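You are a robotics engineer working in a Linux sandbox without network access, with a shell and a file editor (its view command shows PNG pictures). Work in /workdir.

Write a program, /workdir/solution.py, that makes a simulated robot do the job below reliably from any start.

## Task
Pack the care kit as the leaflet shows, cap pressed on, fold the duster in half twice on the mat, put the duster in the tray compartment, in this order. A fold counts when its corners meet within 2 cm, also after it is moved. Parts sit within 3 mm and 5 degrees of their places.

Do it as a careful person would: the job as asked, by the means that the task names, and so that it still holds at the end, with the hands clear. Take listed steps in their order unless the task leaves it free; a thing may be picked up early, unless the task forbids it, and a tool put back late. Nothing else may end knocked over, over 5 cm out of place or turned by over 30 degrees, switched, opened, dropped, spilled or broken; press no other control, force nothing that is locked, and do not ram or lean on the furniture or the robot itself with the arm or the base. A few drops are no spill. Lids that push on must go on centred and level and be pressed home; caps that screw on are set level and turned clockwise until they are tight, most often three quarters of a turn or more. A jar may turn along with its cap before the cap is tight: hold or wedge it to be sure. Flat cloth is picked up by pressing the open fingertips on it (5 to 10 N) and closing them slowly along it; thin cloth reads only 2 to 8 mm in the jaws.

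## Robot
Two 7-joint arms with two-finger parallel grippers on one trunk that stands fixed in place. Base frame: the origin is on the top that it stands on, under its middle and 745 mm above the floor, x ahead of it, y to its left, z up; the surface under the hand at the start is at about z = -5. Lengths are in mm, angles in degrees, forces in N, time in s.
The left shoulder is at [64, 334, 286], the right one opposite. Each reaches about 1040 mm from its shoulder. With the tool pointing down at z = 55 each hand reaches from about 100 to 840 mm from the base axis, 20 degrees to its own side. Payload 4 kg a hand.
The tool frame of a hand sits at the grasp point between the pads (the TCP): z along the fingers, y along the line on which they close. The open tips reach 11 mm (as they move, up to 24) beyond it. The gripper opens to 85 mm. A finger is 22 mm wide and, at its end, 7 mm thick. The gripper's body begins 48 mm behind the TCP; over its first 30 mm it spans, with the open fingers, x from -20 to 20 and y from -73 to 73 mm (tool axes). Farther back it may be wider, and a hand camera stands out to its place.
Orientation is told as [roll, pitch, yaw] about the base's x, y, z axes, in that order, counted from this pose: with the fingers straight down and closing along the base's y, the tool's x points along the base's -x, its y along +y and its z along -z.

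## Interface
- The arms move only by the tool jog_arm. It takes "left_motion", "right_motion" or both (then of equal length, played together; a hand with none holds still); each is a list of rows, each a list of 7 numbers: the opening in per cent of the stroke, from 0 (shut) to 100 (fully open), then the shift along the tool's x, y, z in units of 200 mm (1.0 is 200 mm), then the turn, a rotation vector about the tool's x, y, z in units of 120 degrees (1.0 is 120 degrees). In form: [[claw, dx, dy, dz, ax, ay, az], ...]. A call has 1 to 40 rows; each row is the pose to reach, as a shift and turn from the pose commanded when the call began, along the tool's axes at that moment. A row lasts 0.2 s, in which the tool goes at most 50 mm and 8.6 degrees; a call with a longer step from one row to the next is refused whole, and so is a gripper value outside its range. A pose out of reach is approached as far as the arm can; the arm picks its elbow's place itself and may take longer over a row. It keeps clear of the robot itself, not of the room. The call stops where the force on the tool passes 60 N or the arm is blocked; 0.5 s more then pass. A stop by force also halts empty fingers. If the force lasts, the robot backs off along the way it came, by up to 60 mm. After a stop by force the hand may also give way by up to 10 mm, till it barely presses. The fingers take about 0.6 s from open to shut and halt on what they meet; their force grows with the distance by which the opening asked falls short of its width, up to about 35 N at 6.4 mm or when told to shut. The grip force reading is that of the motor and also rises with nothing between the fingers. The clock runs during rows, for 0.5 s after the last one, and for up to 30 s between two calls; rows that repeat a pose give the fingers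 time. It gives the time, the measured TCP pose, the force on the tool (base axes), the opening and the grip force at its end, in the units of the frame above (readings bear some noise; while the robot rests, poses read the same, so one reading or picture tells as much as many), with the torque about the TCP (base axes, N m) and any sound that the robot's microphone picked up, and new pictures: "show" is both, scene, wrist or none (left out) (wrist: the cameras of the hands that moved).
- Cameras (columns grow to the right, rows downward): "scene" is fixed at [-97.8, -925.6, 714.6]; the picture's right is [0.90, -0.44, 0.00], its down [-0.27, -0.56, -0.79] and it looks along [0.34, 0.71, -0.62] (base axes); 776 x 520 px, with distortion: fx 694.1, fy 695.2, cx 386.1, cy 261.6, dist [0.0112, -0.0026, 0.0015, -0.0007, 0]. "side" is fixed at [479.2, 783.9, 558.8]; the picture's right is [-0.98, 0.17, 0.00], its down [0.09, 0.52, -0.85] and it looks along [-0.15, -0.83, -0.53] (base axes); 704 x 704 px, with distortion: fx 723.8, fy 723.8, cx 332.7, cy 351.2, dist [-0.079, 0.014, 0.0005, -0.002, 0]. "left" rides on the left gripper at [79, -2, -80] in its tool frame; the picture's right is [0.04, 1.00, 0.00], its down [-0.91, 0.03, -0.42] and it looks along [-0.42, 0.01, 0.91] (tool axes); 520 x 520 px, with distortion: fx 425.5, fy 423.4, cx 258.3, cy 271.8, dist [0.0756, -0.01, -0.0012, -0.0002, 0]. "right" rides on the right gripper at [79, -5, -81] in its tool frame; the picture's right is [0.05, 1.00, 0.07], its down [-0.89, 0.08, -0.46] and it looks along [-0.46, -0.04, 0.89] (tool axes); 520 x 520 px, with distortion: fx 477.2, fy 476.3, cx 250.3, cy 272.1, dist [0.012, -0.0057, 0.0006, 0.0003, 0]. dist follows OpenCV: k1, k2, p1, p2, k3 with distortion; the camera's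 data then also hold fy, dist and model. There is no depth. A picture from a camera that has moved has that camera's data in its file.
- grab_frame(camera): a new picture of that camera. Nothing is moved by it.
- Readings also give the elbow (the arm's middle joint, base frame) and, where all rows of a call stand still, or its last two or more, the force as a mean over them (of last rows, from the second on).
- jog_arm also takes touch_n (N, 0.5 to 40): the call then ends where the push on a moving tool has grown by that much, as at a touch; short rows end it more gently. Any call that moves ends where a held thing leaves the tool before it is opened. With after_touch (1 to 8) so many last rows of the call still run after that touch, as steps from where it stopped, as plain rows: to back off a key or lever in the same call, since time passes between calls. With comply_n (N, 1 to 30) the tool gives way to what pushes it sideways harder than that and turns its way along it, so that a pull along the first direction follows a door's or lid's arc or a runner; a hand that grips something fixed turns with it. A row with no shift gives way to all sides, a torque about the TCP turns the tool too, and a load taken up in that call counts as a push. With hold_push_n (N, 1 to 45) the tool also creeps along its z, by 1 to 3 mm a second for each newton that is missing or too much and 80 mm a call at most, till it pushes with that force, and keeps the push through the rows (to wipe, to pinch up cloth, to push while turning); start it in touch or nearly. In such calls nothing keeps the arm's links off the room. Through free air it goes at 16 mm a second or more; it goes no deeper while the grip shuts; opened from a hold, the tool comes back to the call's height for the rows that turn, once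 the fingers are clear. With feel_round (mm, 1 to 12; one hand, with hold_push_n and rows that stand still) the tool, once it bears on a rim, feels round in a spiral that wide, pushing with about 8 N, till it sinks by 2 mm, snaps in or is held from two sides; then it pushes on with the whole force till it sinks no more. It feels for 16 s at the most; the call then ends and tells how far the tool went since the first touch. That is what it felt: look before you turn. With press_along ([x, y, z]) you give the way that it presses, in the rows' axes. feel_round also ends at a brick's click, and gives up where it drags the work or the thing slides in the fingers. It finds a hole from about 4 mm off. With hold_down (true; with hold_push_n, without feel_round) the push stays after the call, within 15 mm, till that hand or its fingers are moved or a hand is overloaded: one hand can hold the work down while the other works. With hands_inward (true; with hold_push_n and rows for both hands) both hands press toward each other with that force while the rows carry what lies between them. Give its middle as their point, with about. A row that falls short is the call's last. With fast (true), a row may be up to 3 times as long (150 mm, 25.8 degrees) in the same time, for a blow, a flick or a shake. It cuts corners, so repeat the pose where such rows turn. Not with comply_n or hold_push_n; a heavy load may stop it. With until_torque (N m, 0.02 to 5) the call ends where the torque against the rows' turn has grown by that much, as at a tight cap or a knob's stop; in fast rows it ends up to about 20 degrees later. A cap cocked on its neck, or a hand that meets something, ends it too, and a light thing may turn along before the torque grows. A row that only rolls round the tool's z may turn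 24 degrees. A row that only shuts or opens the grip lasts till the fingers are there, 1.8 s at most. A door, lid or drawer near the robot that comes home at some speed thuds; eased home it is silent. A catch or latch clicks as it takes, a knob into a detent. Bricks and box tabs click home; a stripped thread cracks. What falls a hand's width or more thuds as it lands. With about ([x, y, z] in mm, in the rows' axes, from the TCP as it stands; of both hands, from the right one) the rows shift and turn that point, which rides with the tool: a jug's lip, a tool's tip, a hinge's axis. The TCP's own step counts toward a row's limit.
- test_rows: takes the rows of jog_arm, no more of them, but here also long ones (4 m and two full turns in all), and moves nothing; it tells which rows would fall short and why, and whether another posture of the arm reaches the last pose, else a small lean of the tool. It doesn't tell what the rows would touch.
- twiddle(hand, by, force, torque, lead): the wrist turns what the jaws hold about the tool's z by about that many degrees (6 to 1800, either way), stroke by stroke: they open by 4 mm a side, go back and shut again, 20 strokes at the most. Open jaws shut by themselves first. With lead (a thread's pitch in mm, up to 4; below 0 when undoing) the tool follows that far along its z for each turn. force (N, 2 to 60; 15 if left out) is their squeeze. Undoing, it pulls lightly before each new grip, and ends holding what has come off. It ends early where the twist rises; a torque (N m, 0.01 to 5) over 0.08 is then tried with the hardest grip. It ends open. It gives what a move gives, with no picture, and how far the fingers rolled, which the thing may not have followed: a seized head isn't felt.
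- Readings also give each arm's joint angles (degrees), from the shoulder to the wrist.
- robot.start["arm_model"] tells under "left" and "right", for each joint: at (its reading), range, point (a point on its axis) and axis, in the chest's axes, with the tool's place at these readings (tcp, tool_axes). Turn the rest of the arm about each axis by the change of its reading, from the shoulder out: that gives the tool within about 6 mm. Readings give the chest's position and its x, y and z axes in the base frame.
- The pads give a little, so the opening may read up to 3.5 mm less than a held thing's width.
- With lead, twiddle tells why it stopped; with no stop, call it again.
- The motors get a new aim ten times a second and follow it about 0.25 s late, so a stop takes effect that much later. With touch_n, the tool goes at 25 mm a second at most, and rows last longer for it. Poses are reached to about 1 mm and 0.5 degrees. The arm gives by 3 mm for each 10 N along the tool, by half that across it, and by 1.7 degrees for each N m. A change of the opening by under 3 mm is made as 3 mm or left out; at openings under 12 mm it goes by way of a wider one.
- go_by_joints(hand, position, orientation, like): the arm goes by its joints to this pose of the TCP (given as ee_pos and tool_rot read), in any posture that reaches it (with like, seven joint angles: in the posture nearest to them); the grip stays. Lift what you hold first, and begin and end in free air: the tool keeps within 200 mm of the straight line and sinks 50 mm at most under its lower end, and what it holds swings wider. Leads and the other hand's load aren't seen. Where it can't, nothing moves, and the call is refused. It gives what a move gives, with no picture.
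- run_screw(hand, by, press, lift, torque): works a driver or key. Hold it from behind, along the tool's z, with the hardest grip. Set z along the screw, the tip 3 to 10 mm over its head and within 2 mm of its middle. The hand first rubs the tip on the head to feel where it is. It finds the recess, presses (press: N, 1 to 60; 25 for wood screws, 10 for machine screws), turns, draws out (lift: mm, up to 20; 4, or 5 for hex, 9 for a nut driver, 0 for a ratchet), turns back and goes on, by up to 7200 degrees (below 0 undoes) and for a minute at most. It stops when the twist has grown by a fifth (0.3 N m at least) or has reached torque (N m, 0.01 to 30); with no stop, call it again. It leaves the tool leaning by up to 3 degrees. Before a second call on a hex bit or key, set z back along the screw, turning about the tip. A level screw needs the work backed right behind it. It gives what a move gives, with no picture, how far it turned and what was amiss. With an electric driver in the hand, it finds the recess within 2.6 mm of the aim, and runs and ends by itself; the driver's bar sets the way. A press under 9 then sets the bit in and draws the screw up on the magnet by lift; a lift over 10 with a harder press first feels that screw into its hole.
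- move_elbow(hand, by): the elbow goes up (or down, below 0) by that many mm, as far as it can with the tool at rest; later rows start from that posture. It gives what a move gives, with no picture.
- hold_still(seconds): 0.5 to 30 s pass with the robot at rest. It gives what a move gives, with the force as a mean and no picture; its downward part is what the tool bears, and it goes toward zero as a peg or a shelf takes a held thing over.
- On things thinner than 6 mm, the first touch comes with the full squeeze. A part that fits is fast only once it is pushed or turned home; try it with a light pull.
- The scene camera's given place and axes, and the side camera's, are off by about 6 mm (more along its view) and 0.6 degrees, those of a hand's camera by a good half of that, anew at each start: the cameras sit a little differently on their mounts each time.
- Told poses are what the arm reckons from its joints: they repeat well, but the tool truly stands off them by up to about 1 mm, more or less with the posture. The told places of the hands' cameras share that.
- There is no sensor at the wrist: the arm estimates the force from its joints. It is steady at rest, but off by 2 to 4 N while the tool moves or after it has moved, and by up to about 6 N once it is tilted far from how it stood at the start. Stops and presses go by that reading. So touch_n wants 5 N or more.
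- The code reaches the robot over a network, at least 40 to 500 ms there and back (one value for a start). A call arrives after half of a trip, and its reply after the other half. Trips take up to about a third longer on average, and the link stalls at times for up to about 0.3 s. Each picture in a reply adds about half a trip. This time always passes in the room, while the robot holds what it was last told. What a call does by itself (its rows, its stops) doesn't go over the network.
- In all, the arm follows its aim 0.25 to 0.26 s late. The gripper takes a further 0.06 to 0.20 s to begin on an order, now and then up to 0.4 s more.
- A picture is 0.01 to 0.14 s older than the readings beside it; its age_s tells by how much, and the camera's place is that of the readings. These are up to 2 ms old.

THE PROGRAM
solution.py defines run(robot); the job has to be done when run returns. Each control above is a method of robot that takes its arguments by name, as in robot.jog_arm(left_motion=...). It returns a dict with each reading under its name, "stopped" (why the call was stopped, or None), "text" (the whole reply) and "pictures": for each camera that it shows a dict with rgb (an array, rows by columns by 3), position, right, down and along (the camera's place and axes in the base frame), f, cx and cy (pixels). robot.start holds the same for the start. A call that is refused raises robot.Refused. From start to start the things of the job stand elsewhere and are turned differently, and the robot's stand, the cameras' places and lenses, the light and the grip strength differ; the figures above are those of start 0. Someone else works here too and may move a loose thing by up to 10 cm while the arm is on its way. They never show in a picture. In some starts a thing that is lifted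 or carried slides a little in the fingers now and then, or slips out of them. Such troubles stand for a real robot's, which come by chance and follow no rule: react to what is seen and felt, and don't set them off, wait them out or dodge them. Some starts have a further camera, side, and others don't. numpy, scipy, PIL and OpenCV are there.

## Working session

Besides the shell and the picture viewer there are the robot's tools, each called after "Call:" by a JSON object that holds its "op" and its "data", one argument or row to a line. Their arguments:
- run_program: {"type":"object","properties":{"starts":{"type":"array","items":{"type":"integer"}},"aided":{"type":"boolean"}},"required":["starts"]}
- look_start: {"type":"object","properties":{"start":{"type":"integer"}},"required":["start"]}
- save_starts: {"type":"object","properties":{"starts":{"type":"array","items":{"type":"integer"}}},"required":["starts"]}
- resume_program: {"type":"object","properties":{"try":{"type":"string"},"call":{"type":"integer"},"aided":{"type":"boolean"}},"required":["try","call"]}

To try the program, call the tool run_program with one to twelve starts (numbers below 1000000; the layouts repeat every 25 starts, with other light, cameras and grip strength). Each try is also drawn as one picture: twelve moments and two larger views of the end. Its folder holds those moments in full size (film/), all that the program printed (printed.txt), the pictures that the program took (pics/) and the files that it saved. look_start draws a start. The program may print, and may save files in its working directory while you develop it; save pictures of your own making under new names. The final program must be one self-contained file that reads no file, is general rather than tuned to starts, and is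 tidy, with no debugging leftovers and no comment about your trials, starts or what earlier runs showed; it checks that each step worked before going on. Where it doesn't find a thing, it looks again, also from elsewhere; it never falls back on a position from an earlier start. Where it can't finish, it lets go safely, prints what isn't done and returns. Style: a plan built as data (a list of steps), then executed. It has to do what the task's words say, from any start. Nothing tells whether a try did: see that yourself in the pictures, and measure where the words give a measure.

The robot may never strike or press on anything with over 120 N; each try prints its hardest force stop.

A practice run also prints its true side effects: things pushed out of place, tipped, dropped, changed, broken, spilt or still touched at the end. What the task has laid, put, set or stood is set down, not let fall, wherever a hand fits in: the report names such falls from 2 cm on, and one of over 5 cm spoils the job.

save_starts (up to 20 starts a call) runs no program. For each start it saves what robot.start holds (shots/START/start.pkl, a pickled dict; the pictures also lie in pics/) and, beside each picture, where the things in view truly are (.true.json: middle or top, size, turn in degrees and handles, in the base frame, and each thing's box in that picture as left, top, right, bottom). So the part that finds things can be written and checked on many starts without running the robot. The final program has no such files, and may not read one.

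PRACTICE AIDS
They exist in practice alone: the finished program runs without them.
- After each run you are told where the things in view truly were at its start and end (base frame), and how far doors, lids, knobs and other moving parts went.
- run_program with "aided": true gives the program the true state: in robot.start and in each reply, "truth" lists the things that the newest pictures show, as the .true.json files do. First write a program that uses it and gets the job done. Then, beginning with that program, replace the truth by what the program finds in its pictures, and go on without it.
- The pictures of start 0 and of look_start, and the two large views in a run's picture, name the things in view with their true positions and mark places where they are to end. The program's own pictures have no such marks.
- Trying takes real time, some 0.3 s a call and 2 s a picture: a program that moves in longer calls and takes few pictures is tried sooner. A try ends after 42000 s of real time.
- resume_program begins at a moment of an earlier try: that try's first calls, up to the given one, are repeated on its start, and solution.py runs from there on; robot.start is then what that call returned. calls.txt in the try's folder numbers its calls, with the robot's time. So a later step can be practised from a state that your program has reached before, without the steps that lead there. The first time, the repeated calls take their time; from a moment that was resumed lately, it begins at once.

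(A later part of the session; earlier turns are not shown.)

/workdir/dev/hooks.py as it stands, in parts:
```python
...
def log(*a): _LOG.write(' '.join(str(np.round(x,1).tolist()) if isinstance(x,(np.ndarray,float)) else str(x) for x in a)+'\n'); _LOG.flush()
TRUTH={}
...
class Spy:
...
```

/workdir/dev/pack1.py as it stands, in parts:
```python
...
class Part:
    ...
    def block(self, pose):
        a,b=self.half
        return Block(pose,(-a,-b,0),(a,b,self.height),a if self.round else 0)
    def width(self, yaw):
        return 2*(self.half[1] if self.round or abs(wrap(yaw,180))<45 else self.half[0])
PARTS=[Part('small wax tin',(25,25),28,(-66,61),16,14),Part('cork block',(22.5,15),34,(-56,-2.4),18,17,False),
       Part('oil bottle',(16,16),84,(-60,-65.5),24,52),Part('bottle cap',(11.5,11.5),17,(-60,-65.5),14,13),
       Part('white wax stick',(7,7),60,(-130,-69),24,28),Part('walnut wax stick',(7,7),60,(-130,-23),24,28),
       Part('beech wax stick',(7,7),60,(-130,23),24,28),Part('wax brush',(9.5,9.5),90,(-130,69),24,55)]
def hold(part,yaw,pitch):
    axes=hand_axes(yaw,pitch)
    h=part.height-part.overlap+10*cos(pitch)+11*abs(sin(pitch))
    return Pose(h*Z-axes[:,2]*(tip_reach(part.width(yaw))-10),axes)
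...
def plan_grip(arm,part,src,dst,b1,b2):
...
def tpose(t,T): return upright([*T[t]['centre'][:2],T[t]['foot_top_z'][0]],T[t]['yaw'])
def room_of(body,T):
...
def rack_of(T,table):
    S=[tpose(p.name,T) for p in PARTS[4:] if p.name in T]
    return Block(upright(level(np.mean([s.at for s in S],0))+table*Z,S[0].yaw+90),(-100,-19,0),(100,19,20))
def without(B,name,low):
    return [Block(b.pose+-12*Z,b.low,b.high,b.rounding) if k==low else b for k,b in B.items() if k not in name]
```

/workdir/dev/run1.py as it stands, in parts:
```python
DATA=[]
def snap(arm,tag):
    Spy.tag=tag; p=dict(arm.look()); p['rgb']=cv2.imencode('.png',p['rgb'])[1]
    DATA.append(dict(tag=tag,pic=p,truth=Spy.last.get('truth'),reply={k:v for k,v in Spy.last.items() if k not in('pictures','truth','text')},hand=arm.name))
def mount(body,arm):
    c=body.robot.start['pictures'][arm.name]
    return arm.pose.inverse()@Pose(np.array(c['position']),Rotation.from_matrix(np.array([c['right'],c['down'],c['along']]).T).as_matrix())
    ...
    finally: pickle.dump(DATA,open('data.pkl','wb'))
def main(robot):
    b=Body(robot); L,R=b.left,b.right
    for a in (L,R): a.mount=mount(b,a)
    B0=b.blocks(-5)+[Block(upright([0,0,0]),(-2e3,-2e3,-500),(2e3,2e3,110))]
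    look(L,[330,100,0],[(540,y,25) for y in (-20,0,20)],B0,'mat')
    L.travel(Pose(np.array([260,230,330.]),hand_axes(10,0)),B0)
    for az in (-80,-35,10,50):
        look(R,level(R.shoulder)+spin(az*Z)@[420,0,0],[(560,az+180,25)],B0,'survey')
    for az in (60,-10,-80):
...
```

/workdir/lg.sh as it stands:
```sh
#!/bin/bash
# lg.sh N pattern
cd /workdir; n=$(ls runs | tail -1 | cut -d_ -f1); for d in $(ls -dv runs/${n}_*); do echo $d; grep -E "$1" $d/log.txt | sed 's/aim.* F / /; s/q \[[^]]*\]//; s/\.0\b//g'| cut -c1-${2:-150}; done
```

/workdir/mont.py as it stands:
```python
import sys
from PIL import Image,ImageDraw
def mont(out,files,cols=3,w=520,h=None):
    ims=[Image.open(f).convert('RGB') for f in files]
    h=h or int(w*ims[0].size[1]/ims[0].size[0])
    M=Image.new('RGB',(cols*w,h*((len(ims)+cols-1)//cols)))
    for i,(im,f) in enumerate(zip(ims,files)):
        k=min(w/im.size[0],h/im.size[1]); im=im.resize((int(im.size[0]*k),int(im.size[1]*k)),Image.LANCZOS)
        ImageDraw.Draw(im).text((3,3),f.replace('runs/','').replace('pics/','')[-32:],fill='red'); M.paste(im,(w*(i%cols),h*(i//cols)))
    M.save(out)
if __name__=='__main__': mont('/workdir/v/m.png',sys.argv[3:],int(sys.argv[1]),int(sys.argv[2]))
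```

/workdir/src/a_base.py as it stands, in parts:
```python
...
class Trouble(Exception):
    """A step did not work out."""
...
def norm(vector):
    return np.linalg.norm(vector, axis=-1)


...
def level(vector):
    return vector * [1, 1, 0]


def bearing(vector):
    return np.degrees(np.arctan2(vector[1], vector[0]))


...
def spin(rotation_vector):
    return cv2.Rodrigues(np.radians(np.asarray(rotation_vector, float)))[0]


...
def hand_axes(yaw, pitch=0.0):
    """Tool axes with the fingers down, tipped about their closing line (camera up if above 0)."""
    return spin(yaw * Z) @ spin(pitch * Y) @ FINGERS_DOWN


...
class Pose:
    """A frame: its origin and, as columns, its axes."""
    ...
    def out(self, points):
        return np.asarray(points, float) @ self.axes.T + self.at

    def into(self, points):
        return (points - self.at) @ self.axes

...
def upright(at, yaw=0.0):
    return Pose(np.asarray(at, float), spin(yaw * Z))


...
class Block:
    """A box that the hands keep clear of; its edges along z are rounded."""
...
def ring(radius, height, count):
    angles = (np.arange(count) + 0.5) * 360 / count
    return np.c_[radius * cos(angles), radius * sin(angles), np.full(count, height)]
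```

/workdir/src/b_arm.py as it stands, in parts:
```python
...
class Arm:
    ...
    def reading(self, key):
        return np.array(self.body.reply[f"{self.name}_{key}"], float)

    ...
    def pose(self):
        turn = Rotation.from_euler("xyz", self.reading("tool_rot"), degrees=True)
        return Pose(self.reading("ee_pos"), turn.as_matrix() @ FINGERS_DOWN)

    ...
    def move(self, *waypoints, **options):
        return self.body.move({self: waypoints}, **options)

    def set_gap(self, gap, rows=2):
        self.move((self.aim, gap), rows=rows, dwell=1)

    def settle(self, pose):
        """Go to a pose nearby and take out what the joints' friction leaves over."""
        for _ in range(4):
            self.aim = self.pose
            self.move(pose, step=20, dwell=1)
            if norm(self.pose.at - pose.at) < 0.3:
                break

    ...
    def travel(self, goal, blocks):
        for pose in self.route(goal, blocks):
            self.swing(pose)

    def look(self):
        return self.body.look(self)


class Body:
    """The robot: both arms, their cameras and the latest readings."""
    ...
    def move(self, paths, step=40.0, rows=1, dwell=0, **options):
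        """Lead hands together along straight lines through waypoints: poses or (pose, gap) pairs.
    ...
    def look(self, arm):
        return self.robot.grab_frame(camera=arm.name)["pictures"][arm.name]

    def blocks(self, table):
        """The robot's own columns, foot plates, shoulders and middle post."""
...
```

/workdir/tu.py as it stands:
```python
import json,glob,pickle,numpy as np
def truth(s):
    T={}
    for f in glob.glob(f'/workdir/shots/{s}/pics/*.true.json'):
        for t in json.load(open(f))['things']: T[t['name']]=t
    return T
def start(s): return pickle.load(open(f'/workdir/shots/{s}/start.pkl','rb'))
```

View /workdir/v/m.png

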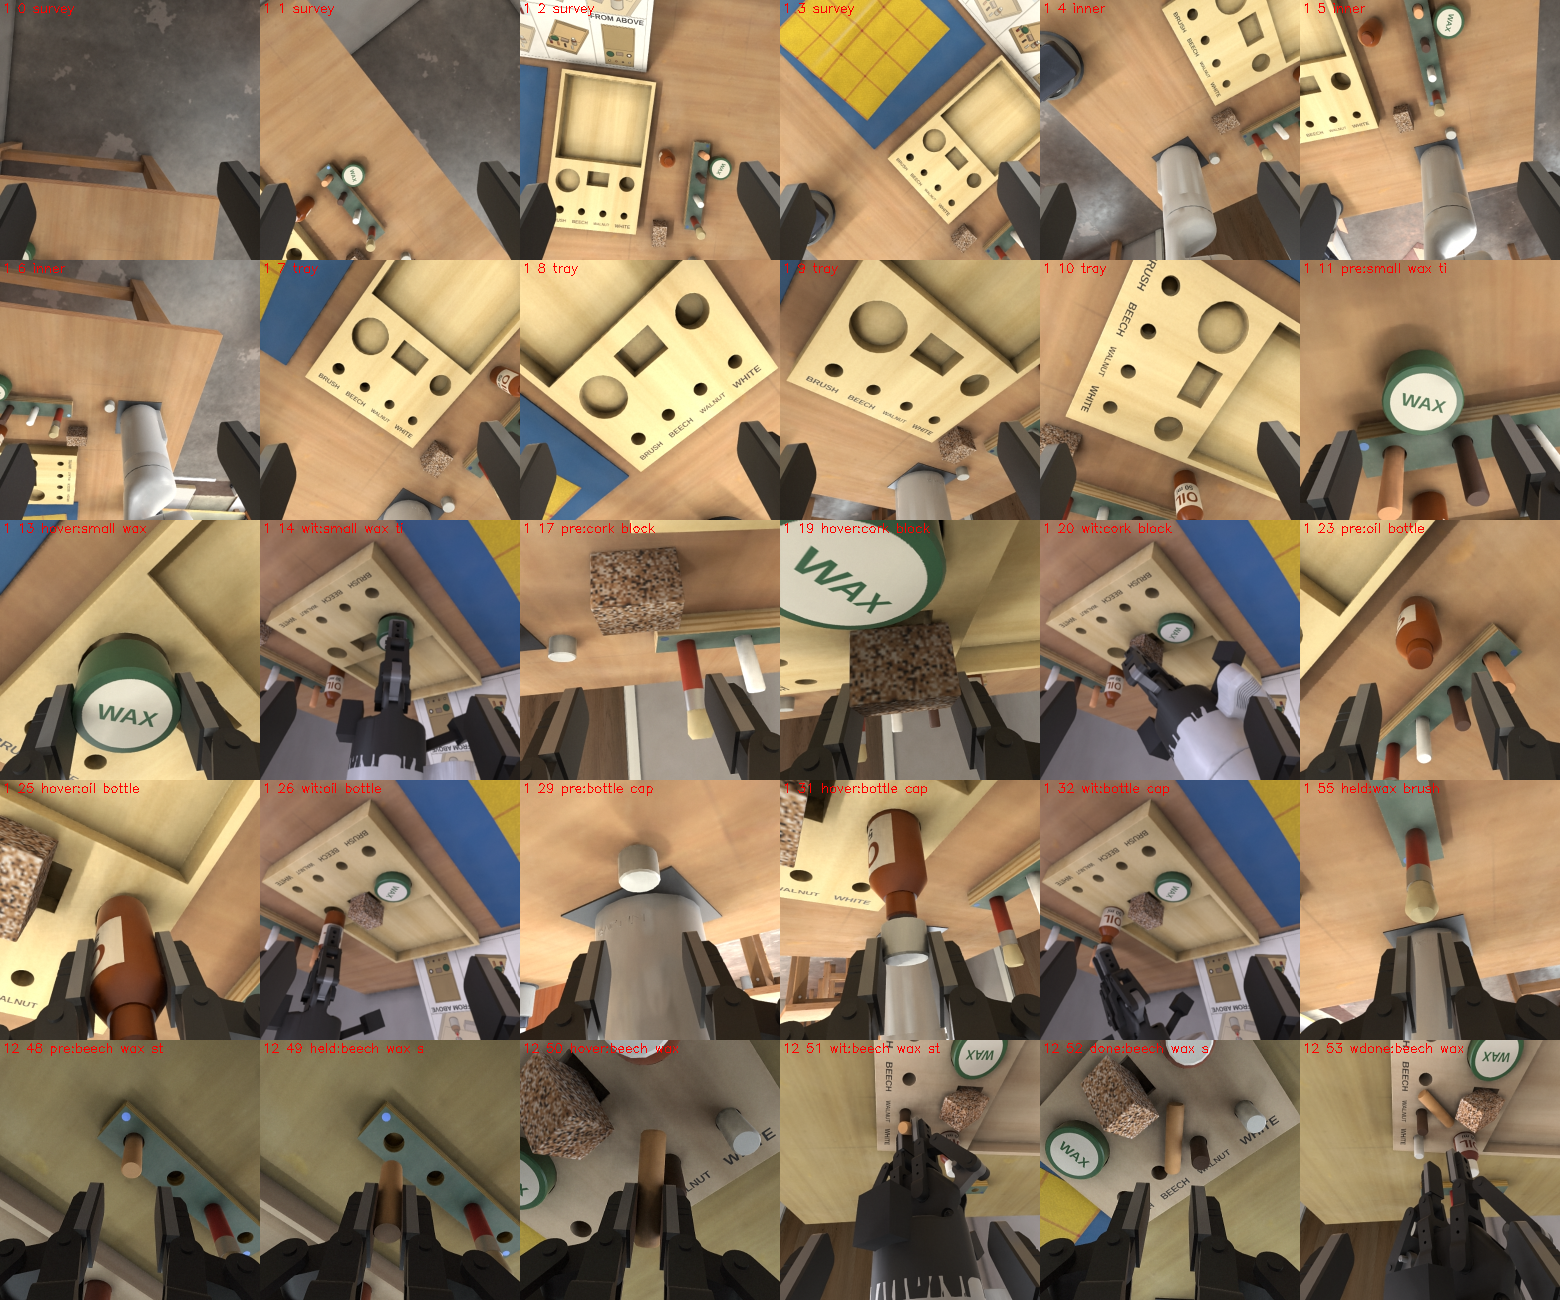

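```bash
cd /workdir && cat src/a_base.py src/b_arm.py dev/hooks.py > solution.py && cat >> solution.py <<'E'
def run(robot):
    robot=Spy(robot); log(list(robot.start))
    if 'arm_model' not in robot.start: robot.start['arm_model']=pickle.loads(bytes.fromhex(AM))
    b=Body(robot); R=b.right; w=R.gap; R.aim_gap=w-4; G=R.aim
    name=min((k for k in TRUTH if 'centre' in TRUTH[k]),key=lambda k:norm(level(TRUTH[k]['centre']-G.at))) if TRUTH else None
    for gap in (w-4,0):
        R.move((G,gap),dwell=3)
        for h in (2,4,7,10,14,18,24,32,45):
            R.move(G+Z*h,step=2,dwell=2); R.look()
            name=min((k for k in TRUTH if 'centre' in TRUTH[k]),key=lambda k:norm(level(TRUTH[k]['centre']-G.at)))
            log('REP',h,R.pose.at-G.at,R.reading('force'),R.gap,R.reading('finger_force'),TRUTH[name]['foot_top_z'],TRUTH[name]['tilt'])
        if R.gap>w-1: break
        R.set_gap(35); R.move(G,step=10)
E
python3 - <<'E'
import pickle,sys; sys.path.insert(0,'/workdir')
from tu import *
open('/workdir/solution.py','a').write('AM=%r\n'%pickle.dumps(start(0)['arm_model']).hex())
E
```

```text
(no output)
```

Call:
{"op": "resume_program", "data": {
  "try": "029_start12",
  "call": 254,
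  "aided": true
}}

```text
start 12: the program ran to its end; ended at 417 s after 19 calls; force stops 0; side effects: ck brush is still touched; picture: runs/030_start12/film.png
truly, at the start (base frame, mm): small wax tin middle [677.0, -493.0, 12.0], turned -166.0 degrees; cork block middle [428.0, -532.0, 15.0], turned -44.0 degrees; oil bottle middle [730.0, -245.0, 40.0], turned -137.0 degrees; wax brush middle [602.0, -433.0, 47.0], turned -43.0 degrees; beech wax stick middle [670.0, -360.0, 32.0], turned -43.0 degrees; walnut wax stick middle [636.0, -396.0, 32.0], turned -43.0 degrees; white wax stick middle [568.0, -470.0, 32.0], turned -43.0 degrees; bottle cap middle [778.0, -207.0, 7.0], turned -150.0 degrees; duster middle [266.0, -37.0, 2.0], its own corners [[75.0, -70.0, 2.0], [293.0, -229.0, 2.0], [458.0, -6.0, 2.0], [239.0, 155.0, 2.0]], 99% lying open; mat top [248.0, -6.0, 1.0], turned -43.0 degrees; tray compartment top [532.0, -177.0, 4.0], turned -41.0 degrees; leaflet middle [598.0, 72.0, 131.0], turned -43.0 degrees; wooden tray middle [485.0, -230.0, 13.0], turned -41.0 degrees
truly, at the end (base frame, mm): small wax tin middle [375.0, -223.0, 28.0], turned -136.0 degrees; cork block middle [421.0, -266.0, 39.0], turned -139.0 degrees; oil bottle middle [463.0, -315.0, 46.0], turned -150.0 degrees; wax brush middle [603.0, -433.0, 53.0], turned -50.0 degrees; beech wax stick middle [388.0, -307.0, 35.0], turned -92.0 degrees; walnut wax stick middle [382.0, -328.0, 34.0], turned -59.0 degrees; white wax stick middle [412.0, -363.0, 34.0], turned -60.0 degrees; bottle cap middle [463.0, -315.0, 85.0], turned -167.0 degrees; duster middle [266.0, -37.0, 2.0], its own corners [[75.0, -70.0, 2.0], [293.0, -229.0, 2.0], [458.0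, -6.0, 2.0], [239.0, 155.0, 2.0]], 99% lying open; mat top [248.0, -6.0, 1.0], turned -43.0 degrees; tray compartment top [517.0, -179.0, 4.0], turned -49.0 degrees; wooden tray middle [464.0, -225.0, 13.0], turned -49.0 degrees
```

```bash
cd /workdir; ls runs | tail -2; ./lg.sh 'REP|^\[' 400
```

```text
029_start6
030_start12
runs/030_start12
['stopped', 'text', 't', 'left_ee_pos', 'left_tool_rot', 'left_force', 'left_mean force', 'left_torque', 'left_finger_gap', 'left_finger_force', 'left_joint angles', 'left_elbow', 'right_ee_pos', 'right_tool_rot', 'right_force', 'right_mean force', 'right_torque', 'right_finger_gap', 'right_finger_force', 'right_joint angles', 'right_elbow', "right joints allow a turn about the tool's z of", 'ches
REP 2 [0, -0.2, 0.1] [0.7, 2.1, -2.9] 16 17.7 [2, 92] 0
REP 4 [-0.1, -0.1, 0.3] [2.4, 0.9, -7.4] 16 17.7 [2, 92] 0
REP 7 [-0.2, 0.2, 0.8] [3.4, 1.6, -10.3] 16 17.4 [3, 93] 0
REP 10 [-0.6, 0, 2] [4.9, 1.2, -13.6] 16 17.6 [3, 93] 0
REP 14 [-0.8, 0, 4.2] [4, 1, -16.8] 16 18.4 [4, 94] 0
REP 18 [-1.6, 0.3, 7.5] [3.6, 1.3, -18.4] 16 18.5 [4, 95] 1
REP 24 [-2.5, 0.4, 11.2] [4.2, 1.6, -22.5] 16.4 19.5 [5, 96] 1
REP 32 [-0.8, 0, 25.1] [-0.6, 2.6, -15] 17.9 20.4 [6, 97] 1
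REP 45 [-0.5, -0.1, 44.3] [0.8, 0.4, -16.4] 18.5 22.4 [8, 98] 1
```

```bash
cd /workdir && cat > mk.sh <<'E'
#!/bin/bash
# mk.sh files... : builds solution.py with the arm model embedded (for resumes)
cd /workdir; cat "$@" > solution.py
python3 - <<'F'
import pickle,sys; sys.path.insert(0,'/workdir')
from tu import *
open('/workdir/solution.py','a').write('AM=%r\n'%pickle.dumps(start(0)['arm_model']).hex())
F
E
chmod +x mk.sh; sed -i "s/^        s._r=r$/        s._r=r\n        if 'arm_model' not in r.start: r.start['arm_model']=pickle.loads(bytes.fromhex(AM))/" dev/hooks.py
cat > /tmp/r.py <<'E'
def run(robot):
    robot=Spy(robot)
    b=Body(robot); R=b.right; G=R.aim; n='wax brush'
    def rep(t):
        f=R.reading('force'); q=R.reading('torque'); R.look(); log('REP',t,b.reply['t'],R.pose.at-G.at,f,q*10,R.gap,R.reading('finger_force'),TRUTH[n]['foot_top_z'],TRUTH[n]['tilt'],TRUTH[n]['yaw'])
    for mode in ('twist','rockx','rocky','plain'):
        R.move((G,0),dwell=3)
        for h in (5,9,13,17):
            P=G+Z*h; ax={'twist':Z*30,'rockx':G.axes[:,0]*4,'rocky':G.axes[:,1]*4,'plain':Z*0}[mode]
            rot=lambda s:Pose(P.at-50*Z+spin(ax*s)@Z*50,spin(ax*s)@P.axes)
            R.move(P,rot(1),rot(-1),P,rows=3); rep(mode)
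            if TRUTH[n]['foot_top_z'][0]>10: break
        R.set_gap(35); top=Pose(level(G.at)+Z*(TRUTH[n]['foot_top_z'][1]+24.3),G.axes); R.move(top+Z*20); R.set_gap(0); R.move(top+Z*1,step=5)
        for F in (10,20,30,45):
            R.move(R.aim,dwell=10,hold_push_n=F); rep('push%d'%F)
            if TRUTH[n]['foot_top_z'][0]<3: break
        R.move(top+Z*20); R.set_gap(35); R.move(G,step=10)
E
./mk.sh src/a_base.py src/b_arm.py dev/hooks.py /tmp/r.py
```

```text
(no output)
```

Call:
{"op": "resume_program", "data": {
  "try": "029_start12",
  "call": 254,
  "aided": true
}}

```text
start 12: the program ran to its end; ended at 535 s after 86 calls; force stops 0; side effects: ck brush is still touched; picture: runs/031_start12/film.png
truly, at the start (base frame, mm): small wax tin middle [677.0, -493.0, 12.0], turned -166.0 degrees; cork block middle [428.0, -532.0, 15.0], turned -44.0 degrees; oil bottle middle [730.0, -245.0, 40.0], turned -137.0 degrees; wax brush middle [602.0, -433.0, 47.0], turned -43.0 degrees; beech wax stick middle [670.0, -360.0, 32.0], turned -43.0 degrees; walnut wax stick middle [636.0, -396.0, 32.0], turned -43.0 degrees; white wax stick middle [568.0, -470.0, 32.0], turned -43.0 degrees; bottle cap middle [778.0, -207.0, 7.0], turned -150.0 degrees; duster middle [266.0, -37.0, 2.0], its own corners [[75.0, -70.0, 2.0], [293.0, -229.0, 2.0], [458.0, -6.0, 2.0], [239.0, 155.0, 2.0]], 99% lying open; mat top [248.0, -6.0, 1.0], turned -43.0 degrees; tray compartment top [532.0, -177.0, 4.0], turned -41.0 degrees; leaflet middle [598.0, 72.0, 131.0], turned -43.0 degrees; wooden tray middle [485.0, -230.0, 13.0], turned -41.0 degrees
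truly, at the end (base frame, mm): small wax tin middle [375.0, -223.0, 28.0], turned -136.0 degrees; cork block middle [421.0, -266.0, 39.0], turned -139.0 degrees; oil bottle middle [463.0, -315.0, 46.0], turned -150.0 degrees; wax brush middle [602.0, -433.0, 47.0], turned -53.0 degrees; beech wax stick middle [388.0, -307.0, 35.0], turned -92.0 degrees; walnut wax stick middle [382.0, -328.0, 34.0], turned -59.0 degrees; white wax stick middle [412.0, -363.0, 34.0], turned -60.0 degrees; bottle cap middle [463.0, -315.0, 85.0], turned -167.0 degrees; duster middle [266.0, -37.0, 2.0], its own corners [[75.0, -70.0, 2.0], [293.0, -229.0, 2.0], [458.0, -6.0, 2.0], [239.0, 155.0, 2.0]], 99% lying open; mat top [248.0, -6.0, 1.0], turned -43.0 degrees; tray compartment top [517.0, -179.0, 4.0], turned -49.0 degrees; wooden tray middle [464.0, -225.0, 13.0], turned -49.0 degrees
```

```bash
cd /workdir; ./lg.sh 'REP' 200
```

```text
runs/031_start12
REP twist 406.2 [0.2, 0, 3.5] [1, 0.7, -5.4] [1.7, 0.8, -2.9] 16 37 [4, 94] 0 -28
REP twist 410.6 [0.1, -0.1, 7.6] [0.8, -0.5, -4.9] [1.1, 1.3, -2.1] 16 36.3 [6, 96] 0 -29
REP twist 415.1 [0, 0, 11.4] [2.7, 1.5, -6.3] [-0.4, 2, -1.5] 16 36.5 [8, 98] 0 -45
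REP twist 419.6 [0.4, -0.2, 15.5] [1.7, 0.1, -6] [1.1, -0.6, -0.6] 16 37 [11, 102] 0 -46
REP push10 428.3 [1.4, -0.7, 63.3] [-0.4, -0.1, 10] [0.1, 0.9, -0.2] 0 27.5 [11, 101] 1 -46
REP push20 431.2 [2.8, -0.7, 62] [-1.6, -0.7, 19.1] [1.2, 0.5, -0.3] 0 26.6 [9, 100] 2 -46
REP push30 434.1 [5.1, -1.3, 60.2] [-1.8, 0.1, 29.2] [0.3, 2.4, -1.3] 0 27.1 [7, 98] 4 -46
REP push45 436.9 [6.2, -1.1, 57] [-5.7, 1.1, 43.8] [-0.3, 3.4, -1] 0 27.1 [4, 96] 4 -47
REP rockx 446.4 [-3.6, 1.3, -18.4] [1.6, -0.2, 9.9] [0.8, -3.2, -0.8] 17.9 35.5 [2, 93] 2 -52
REP rockx 449.5 [-4.1, 1.2, -18.2] [4.3, -0.5, 1.4] [1, -4.3, -1.3] 17.9 36.6 [2, 92] 1 -52
REP rockx 452.6 [-4.4, 1.2, -18] [6.1, -0.1, -4] [-0.9, -1.7, -0.3] 17.9 36 [2, 93] 1 -52
REP rockx 455.7 [-5.2, 1, -16.9] [7, -0.6, -7.8] [-0.8, -0.8, -1] 17.9 36.4 [3, 93] 1 -52
REP push10 464.2 [-4.6, 0.6, 44] [-1.2, 1, 9.8] [0.2, 1.8, -0.6] 18.9 36.3 [2, 92] 1 -53
REP rocky 473.8 [-1.8, 0.6, -5.2] [5.4, 0.9, -9] [1.1, 2.5, -1.5] 16 37.1 [3, 94] 2 -52
REP rocky 476.9 [-2.1, 0.7, -4.1] [4.9, 0.2, -10.7] [0.7, 0.4, 0.1] 16 36.6 [5, 95] 2 -52
REP rocky 479.9 [-2.6, 0.6, -2.1] [6.5, 0.4, -16.1] [-0.9, 0, -1.1] 16 36.7 [6, 97] 2 -52
REP rocky 483 [-3, 0.9, 0.1] [6.2, -0.9, -17.6] [4.5, -0.8, -1.4] 16 36.4 [8, 99] 2 -52
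REP push10 491.9 [0.7, -0.2, 60.5] [-0.2, -1.1, 9.8] [0.8, 0.1, -0.3] 0 26.7 [8, 98] 0 -53
REP push20 494.8 [1.7, -0.5, 59.2] [-2.1, -0.5, 19.1] [0.7, 1.9, -0.4] 0 26.6 [7, 97] 1 -53
REP push30 497.6 [2.4, -0.9, 54.6] [-5.1, 1, 28.4] [-0.6, 2.5, -0.3] 0 26.9 [2, 93] 1 -53
REP plain 507.1 [-4.3, 1.3, -18] [3.4, -0.5, -6.1] [0.1, -0.6, 0.1] 17.9 36.9 [2, 92] 0 -53
REP plain 510.2 [-4.5, 1.1, -17.5] [6.1, -0.9, -12.6] [0, -1.2, 0.1] 17.9 36.5 [3, 93] 0 -53
REP plain 513.2 [-4.6, 1.2, -16.5] [8.2, -1.3, -17.9] [0, -1.3, 0.1] 17.9 36.2 [4, 94] 0 -53
REP plain 516.3 [-5.2, 1.2, -14.3] [8.5, -1.3, -19.7] [-0.1, -0.9, 0] 17.9 36.3 [6, 96] 0 -53
REP push10 524.8 [-2.4, 0.7, 56.9] [-1.5, 0.1, 10.3] [-0.1, 0, -0.4] 0 26.6 [5, 95] 1 -53
REP push20 527.7 [-1.8, 0.8, 56] [-3.4, -0.1, 19.1] [1.1, 1.4, 0.7] 0 27.1 [4, 94] 1 -53
REP push30 530.5 [-0.7, 0.4, 54.4] [-6.8, 0.6, 30.5] [0.9, 2.1, 0.5] 0 26.8 [2, 93] 2 -53
```

```bash
cd /workdir && python3 mont.py 7 224 $(for s in $(seq 0 26) 50 75 100 125 150 175 200 225; do echo shots/$s/pics/000_right.png; done)
```

```text
(no output)
```

View /workdir/v/m.png

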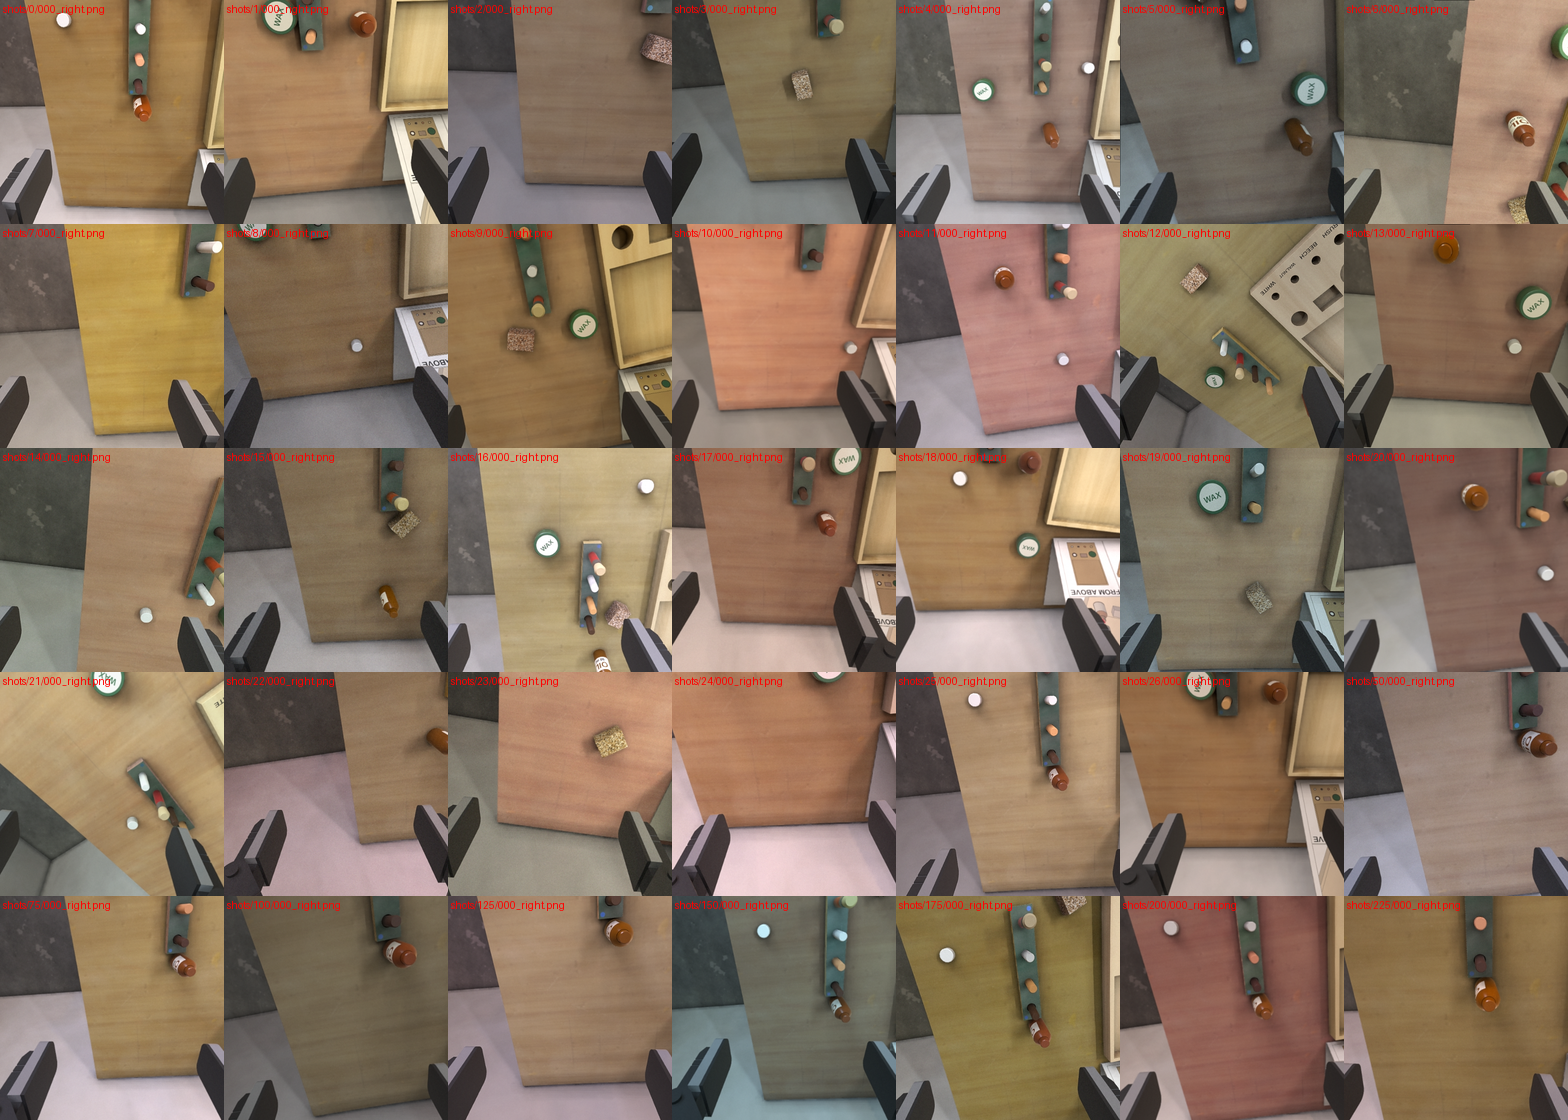

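```bash
cd /workdir && python3 - <<'E'
s=open('dev/pack1.py').read()
s=s.replace("(-66,61),16,14)","(-66,61),14,16)").replace("(-56,-2.4),18,17","(-56,-2.4),16,19").replace("(-60,-65.5),14,13)","(-60,-65.5),12,13)").replace("(9.5,9.5),90","(8,8),90")
open('dev/pack1.py','w').write(s)
s=open('dev/run1.py').read()
s=s[:s.index('def main')]+'''
def survey(R,B0,tag):
    o=level(R.shoulder)
    for az,r,d,p in ((-65,420,560,25),(-22,420,560,25),(20,420,560,25),(58,500,620,32),(70,130,520,-5),(-55,130,520,-5)):
        look(R,o+spin(az*Z)@[r,0,0],[(d,az+180,p)],B0,tag)
def close(R,c,B,tag):
    az=bearing(c-R.shoulder)
    for dy in(-55,55): look(R,c,[(250+e,az+180+dy*k,-q) for e in (0,50,100) for k in(1,.6) for q in (5,15,25)],B,tag)
def main(robot):
    b=Body(robot); L,R=b.left,b.right
    for a in (L,R): a.mount=mount(b,a)
    B0=b.blocks(-5)+[Block(upright([0,0,0]),(-2e3,-2e3,-500),(2e3,2e3,110))]
    L.travel(Pose(np.array([200,280,450.]),hand_axes(10,0)),B0); L.move(L.aim); survey(R,B0,'survey')
    T=TRUTH; tray,table,B=room_of(b,T); B['rack']=rack_of(T,table)
    c=tray.out([-85,0,0]); az=bearing(c-R.shoulder)
    for d,dy,p in ((360,0,10),(260,-80,5),(260,0,-15),(260,80,5)):
        look(R,c,[(d+e,az+180+dy*k,p-q) for e in (0,50,100) for k in(1,.7) for q in (0,10,20)],list(B.values()),'tray')
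    for i,p in enumerate(PARTS):
      for attempt in range(3):
        for q in PARTS: B[q.name]=q.block(tpose(q.name,T))
        src=tpose(p.name,T); al=list(B.values()); R.load=np.empty((0,3)); R.set_gap(85)
        if i<5 or attempt: close(R,np.array(T[p.name]['centre']),al,'close:'+p.name)
        if norm(tpose(p.name,T).at-src.at)>2: log('REP moved0',tpose(p.name,T).at-src.at); continue
        if T[p.name]['tilt']>10: log('REP fallen',T[p.name]['centre'],T[p.name]['tilt']); break
        tray=room_of(b,T)[0]
        dst=tray@upright([*p.seat,-p.depth]) if i!=3 else tpose('oil bottle',T)+Z*(84-p.depth)
        b1=without(B,[p.name],'table' if i<4 else 'rack'); b2=without(B,[p.name]+['oil bottle']*(i==3),'tray')
        r=plan_grip(R,p,src,dst,b1,b2); log('REP plan',p.name[:6],r[1:2])
        if len(r)==1: break
        _,pitch,y1,y2=r[:4]; G=src@hold(p,y1,pitch); P=dst@hold(p,y2,pitch); w=p.width(y1)
        R.set_gap(w+14)
        R.travel(G+Z*(p.overlap+30),al); R.settle(G+Z*(p.overlap+30)); snap(R,'pre:'+p.name)
        if norm(tpose(p.name,T).at-src.at)>2: log('REP moved',tpose(p.name,T).at-src.at); continue
        R.move(G,step=5,touch_n=10)
        R.move((G,w),(G,w-4),(G,0),rows=2,dwell=2); log('REP gap',R.gap,float(R.reading('finger_force')))
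        try:
            R.move(G+Z*7,step=3,dwell=1)
            if R.pose.at[2]<G.at[2]+4.5:
                for h in range(7,31,4):
                    R.move(*[src@hold(p,y1+12*(-1)**k,pitch)+Z*(h+k*.67) for k in range(6)],G+Z*(h+4),dwell=1); log('REP tw',round(R.pose.at[2]-G.at[2]),round(R.reading('force')[2]))
                    if R.pose.at[2]>R.aim.at[2]-1: break
            if not R.move(G+Z*(p.overlap+30),step=15): raise Trouble('lift')
            snap(R,'held:'+p.name)
            R.load=hold(p,y1,pitch).into(np.vstack([ring(norm(p.half) if not p.round else p.half[0],z,12) for z in (0,p.height/2)]))
            R.travel(P+Z*(p.depth+45),without(B,[p.name],None))
            R.settle(P+Z*(p.depth+28)); snap(R,'above:'+p.name)
            R.settle(P+Z*(p.depth+3)); snap(R,'hover:'+p.name); log('REP hov',(tpose(p.name,T).at-dst.at-p.depth*Z).round().astype(int),T[p.name]['tilt'])
            if R.gap<w-4: raise Trouble('gone')
        except Trouble as e:
            log('REP DROP',str(e)[-70:-40],R.pose.at); R.load=np.empty((0,3)); R.set_gap(85); R.move(R.aim+Z*30); survey(R,list(B.values()),'lost:'+p.name); log('REP now',T[p.name]['centre'],T[p.name]['tilt']); continue
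        floor=max(-3,p.depth-(p.height-p.overlap)+1.5) if i!=3 else -3
        for k,o in enumerate(np.vstack([[0,0,0],ring(1,0,6),ring(1.9,0,11)])):
            if k: R.settle(P+o+Z*(p.depth+2.5))
            R.move(P+o+Z*floor,step=1.5,touch_n=6); z=R.pose.at[2]-P.at[2]-p.depth
            if z<-3: break
            if k==0: snap(R,'touch:'+p.name)
        log('REP peck',k,z); DATA[-1]['in']=(R.pose.at,R.pose.axes,k,z)
        if i==3:
            Q=R.aim
            for d in (0,2,4,6,9,12,15):
                R.move(Q+Z*-d,step=1,dwell=2); log('CAP',d,R.pose.at-P.at,R.reading('force'),R.gap)
            R.move(Q+Z*5,step=3); snap(R,'cappull'); log('REP pull',tray.into(tpose('oil bottle',T).at)[2],tray.into(tpose(p.name,T).at)[2]); R.move(Q+Z*-10,step=1,touch_n=6)
        R.load=np.empty((0,3)); R.set_gap(w+8,3); R.move(R.aim+Z*(p.overlap+30),step=15)
        snap(R,'done:'+p.name); log('REP end',tray.into(tpose(p.name,T).at),T[p.name]['tilt'])
        break
    look(R,c,[(360+e,az+180,10-q) for e in (0,50,100) for q in (0,10,20)],list(B.values()),'packed')
'''
open('dev/run2.py','w').write(s)
E
./mk.sh src/a_base.py src/b_arm.py dev/hooks.py dev/pack1.py dev/run2.py
```

```text
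(no output)
```

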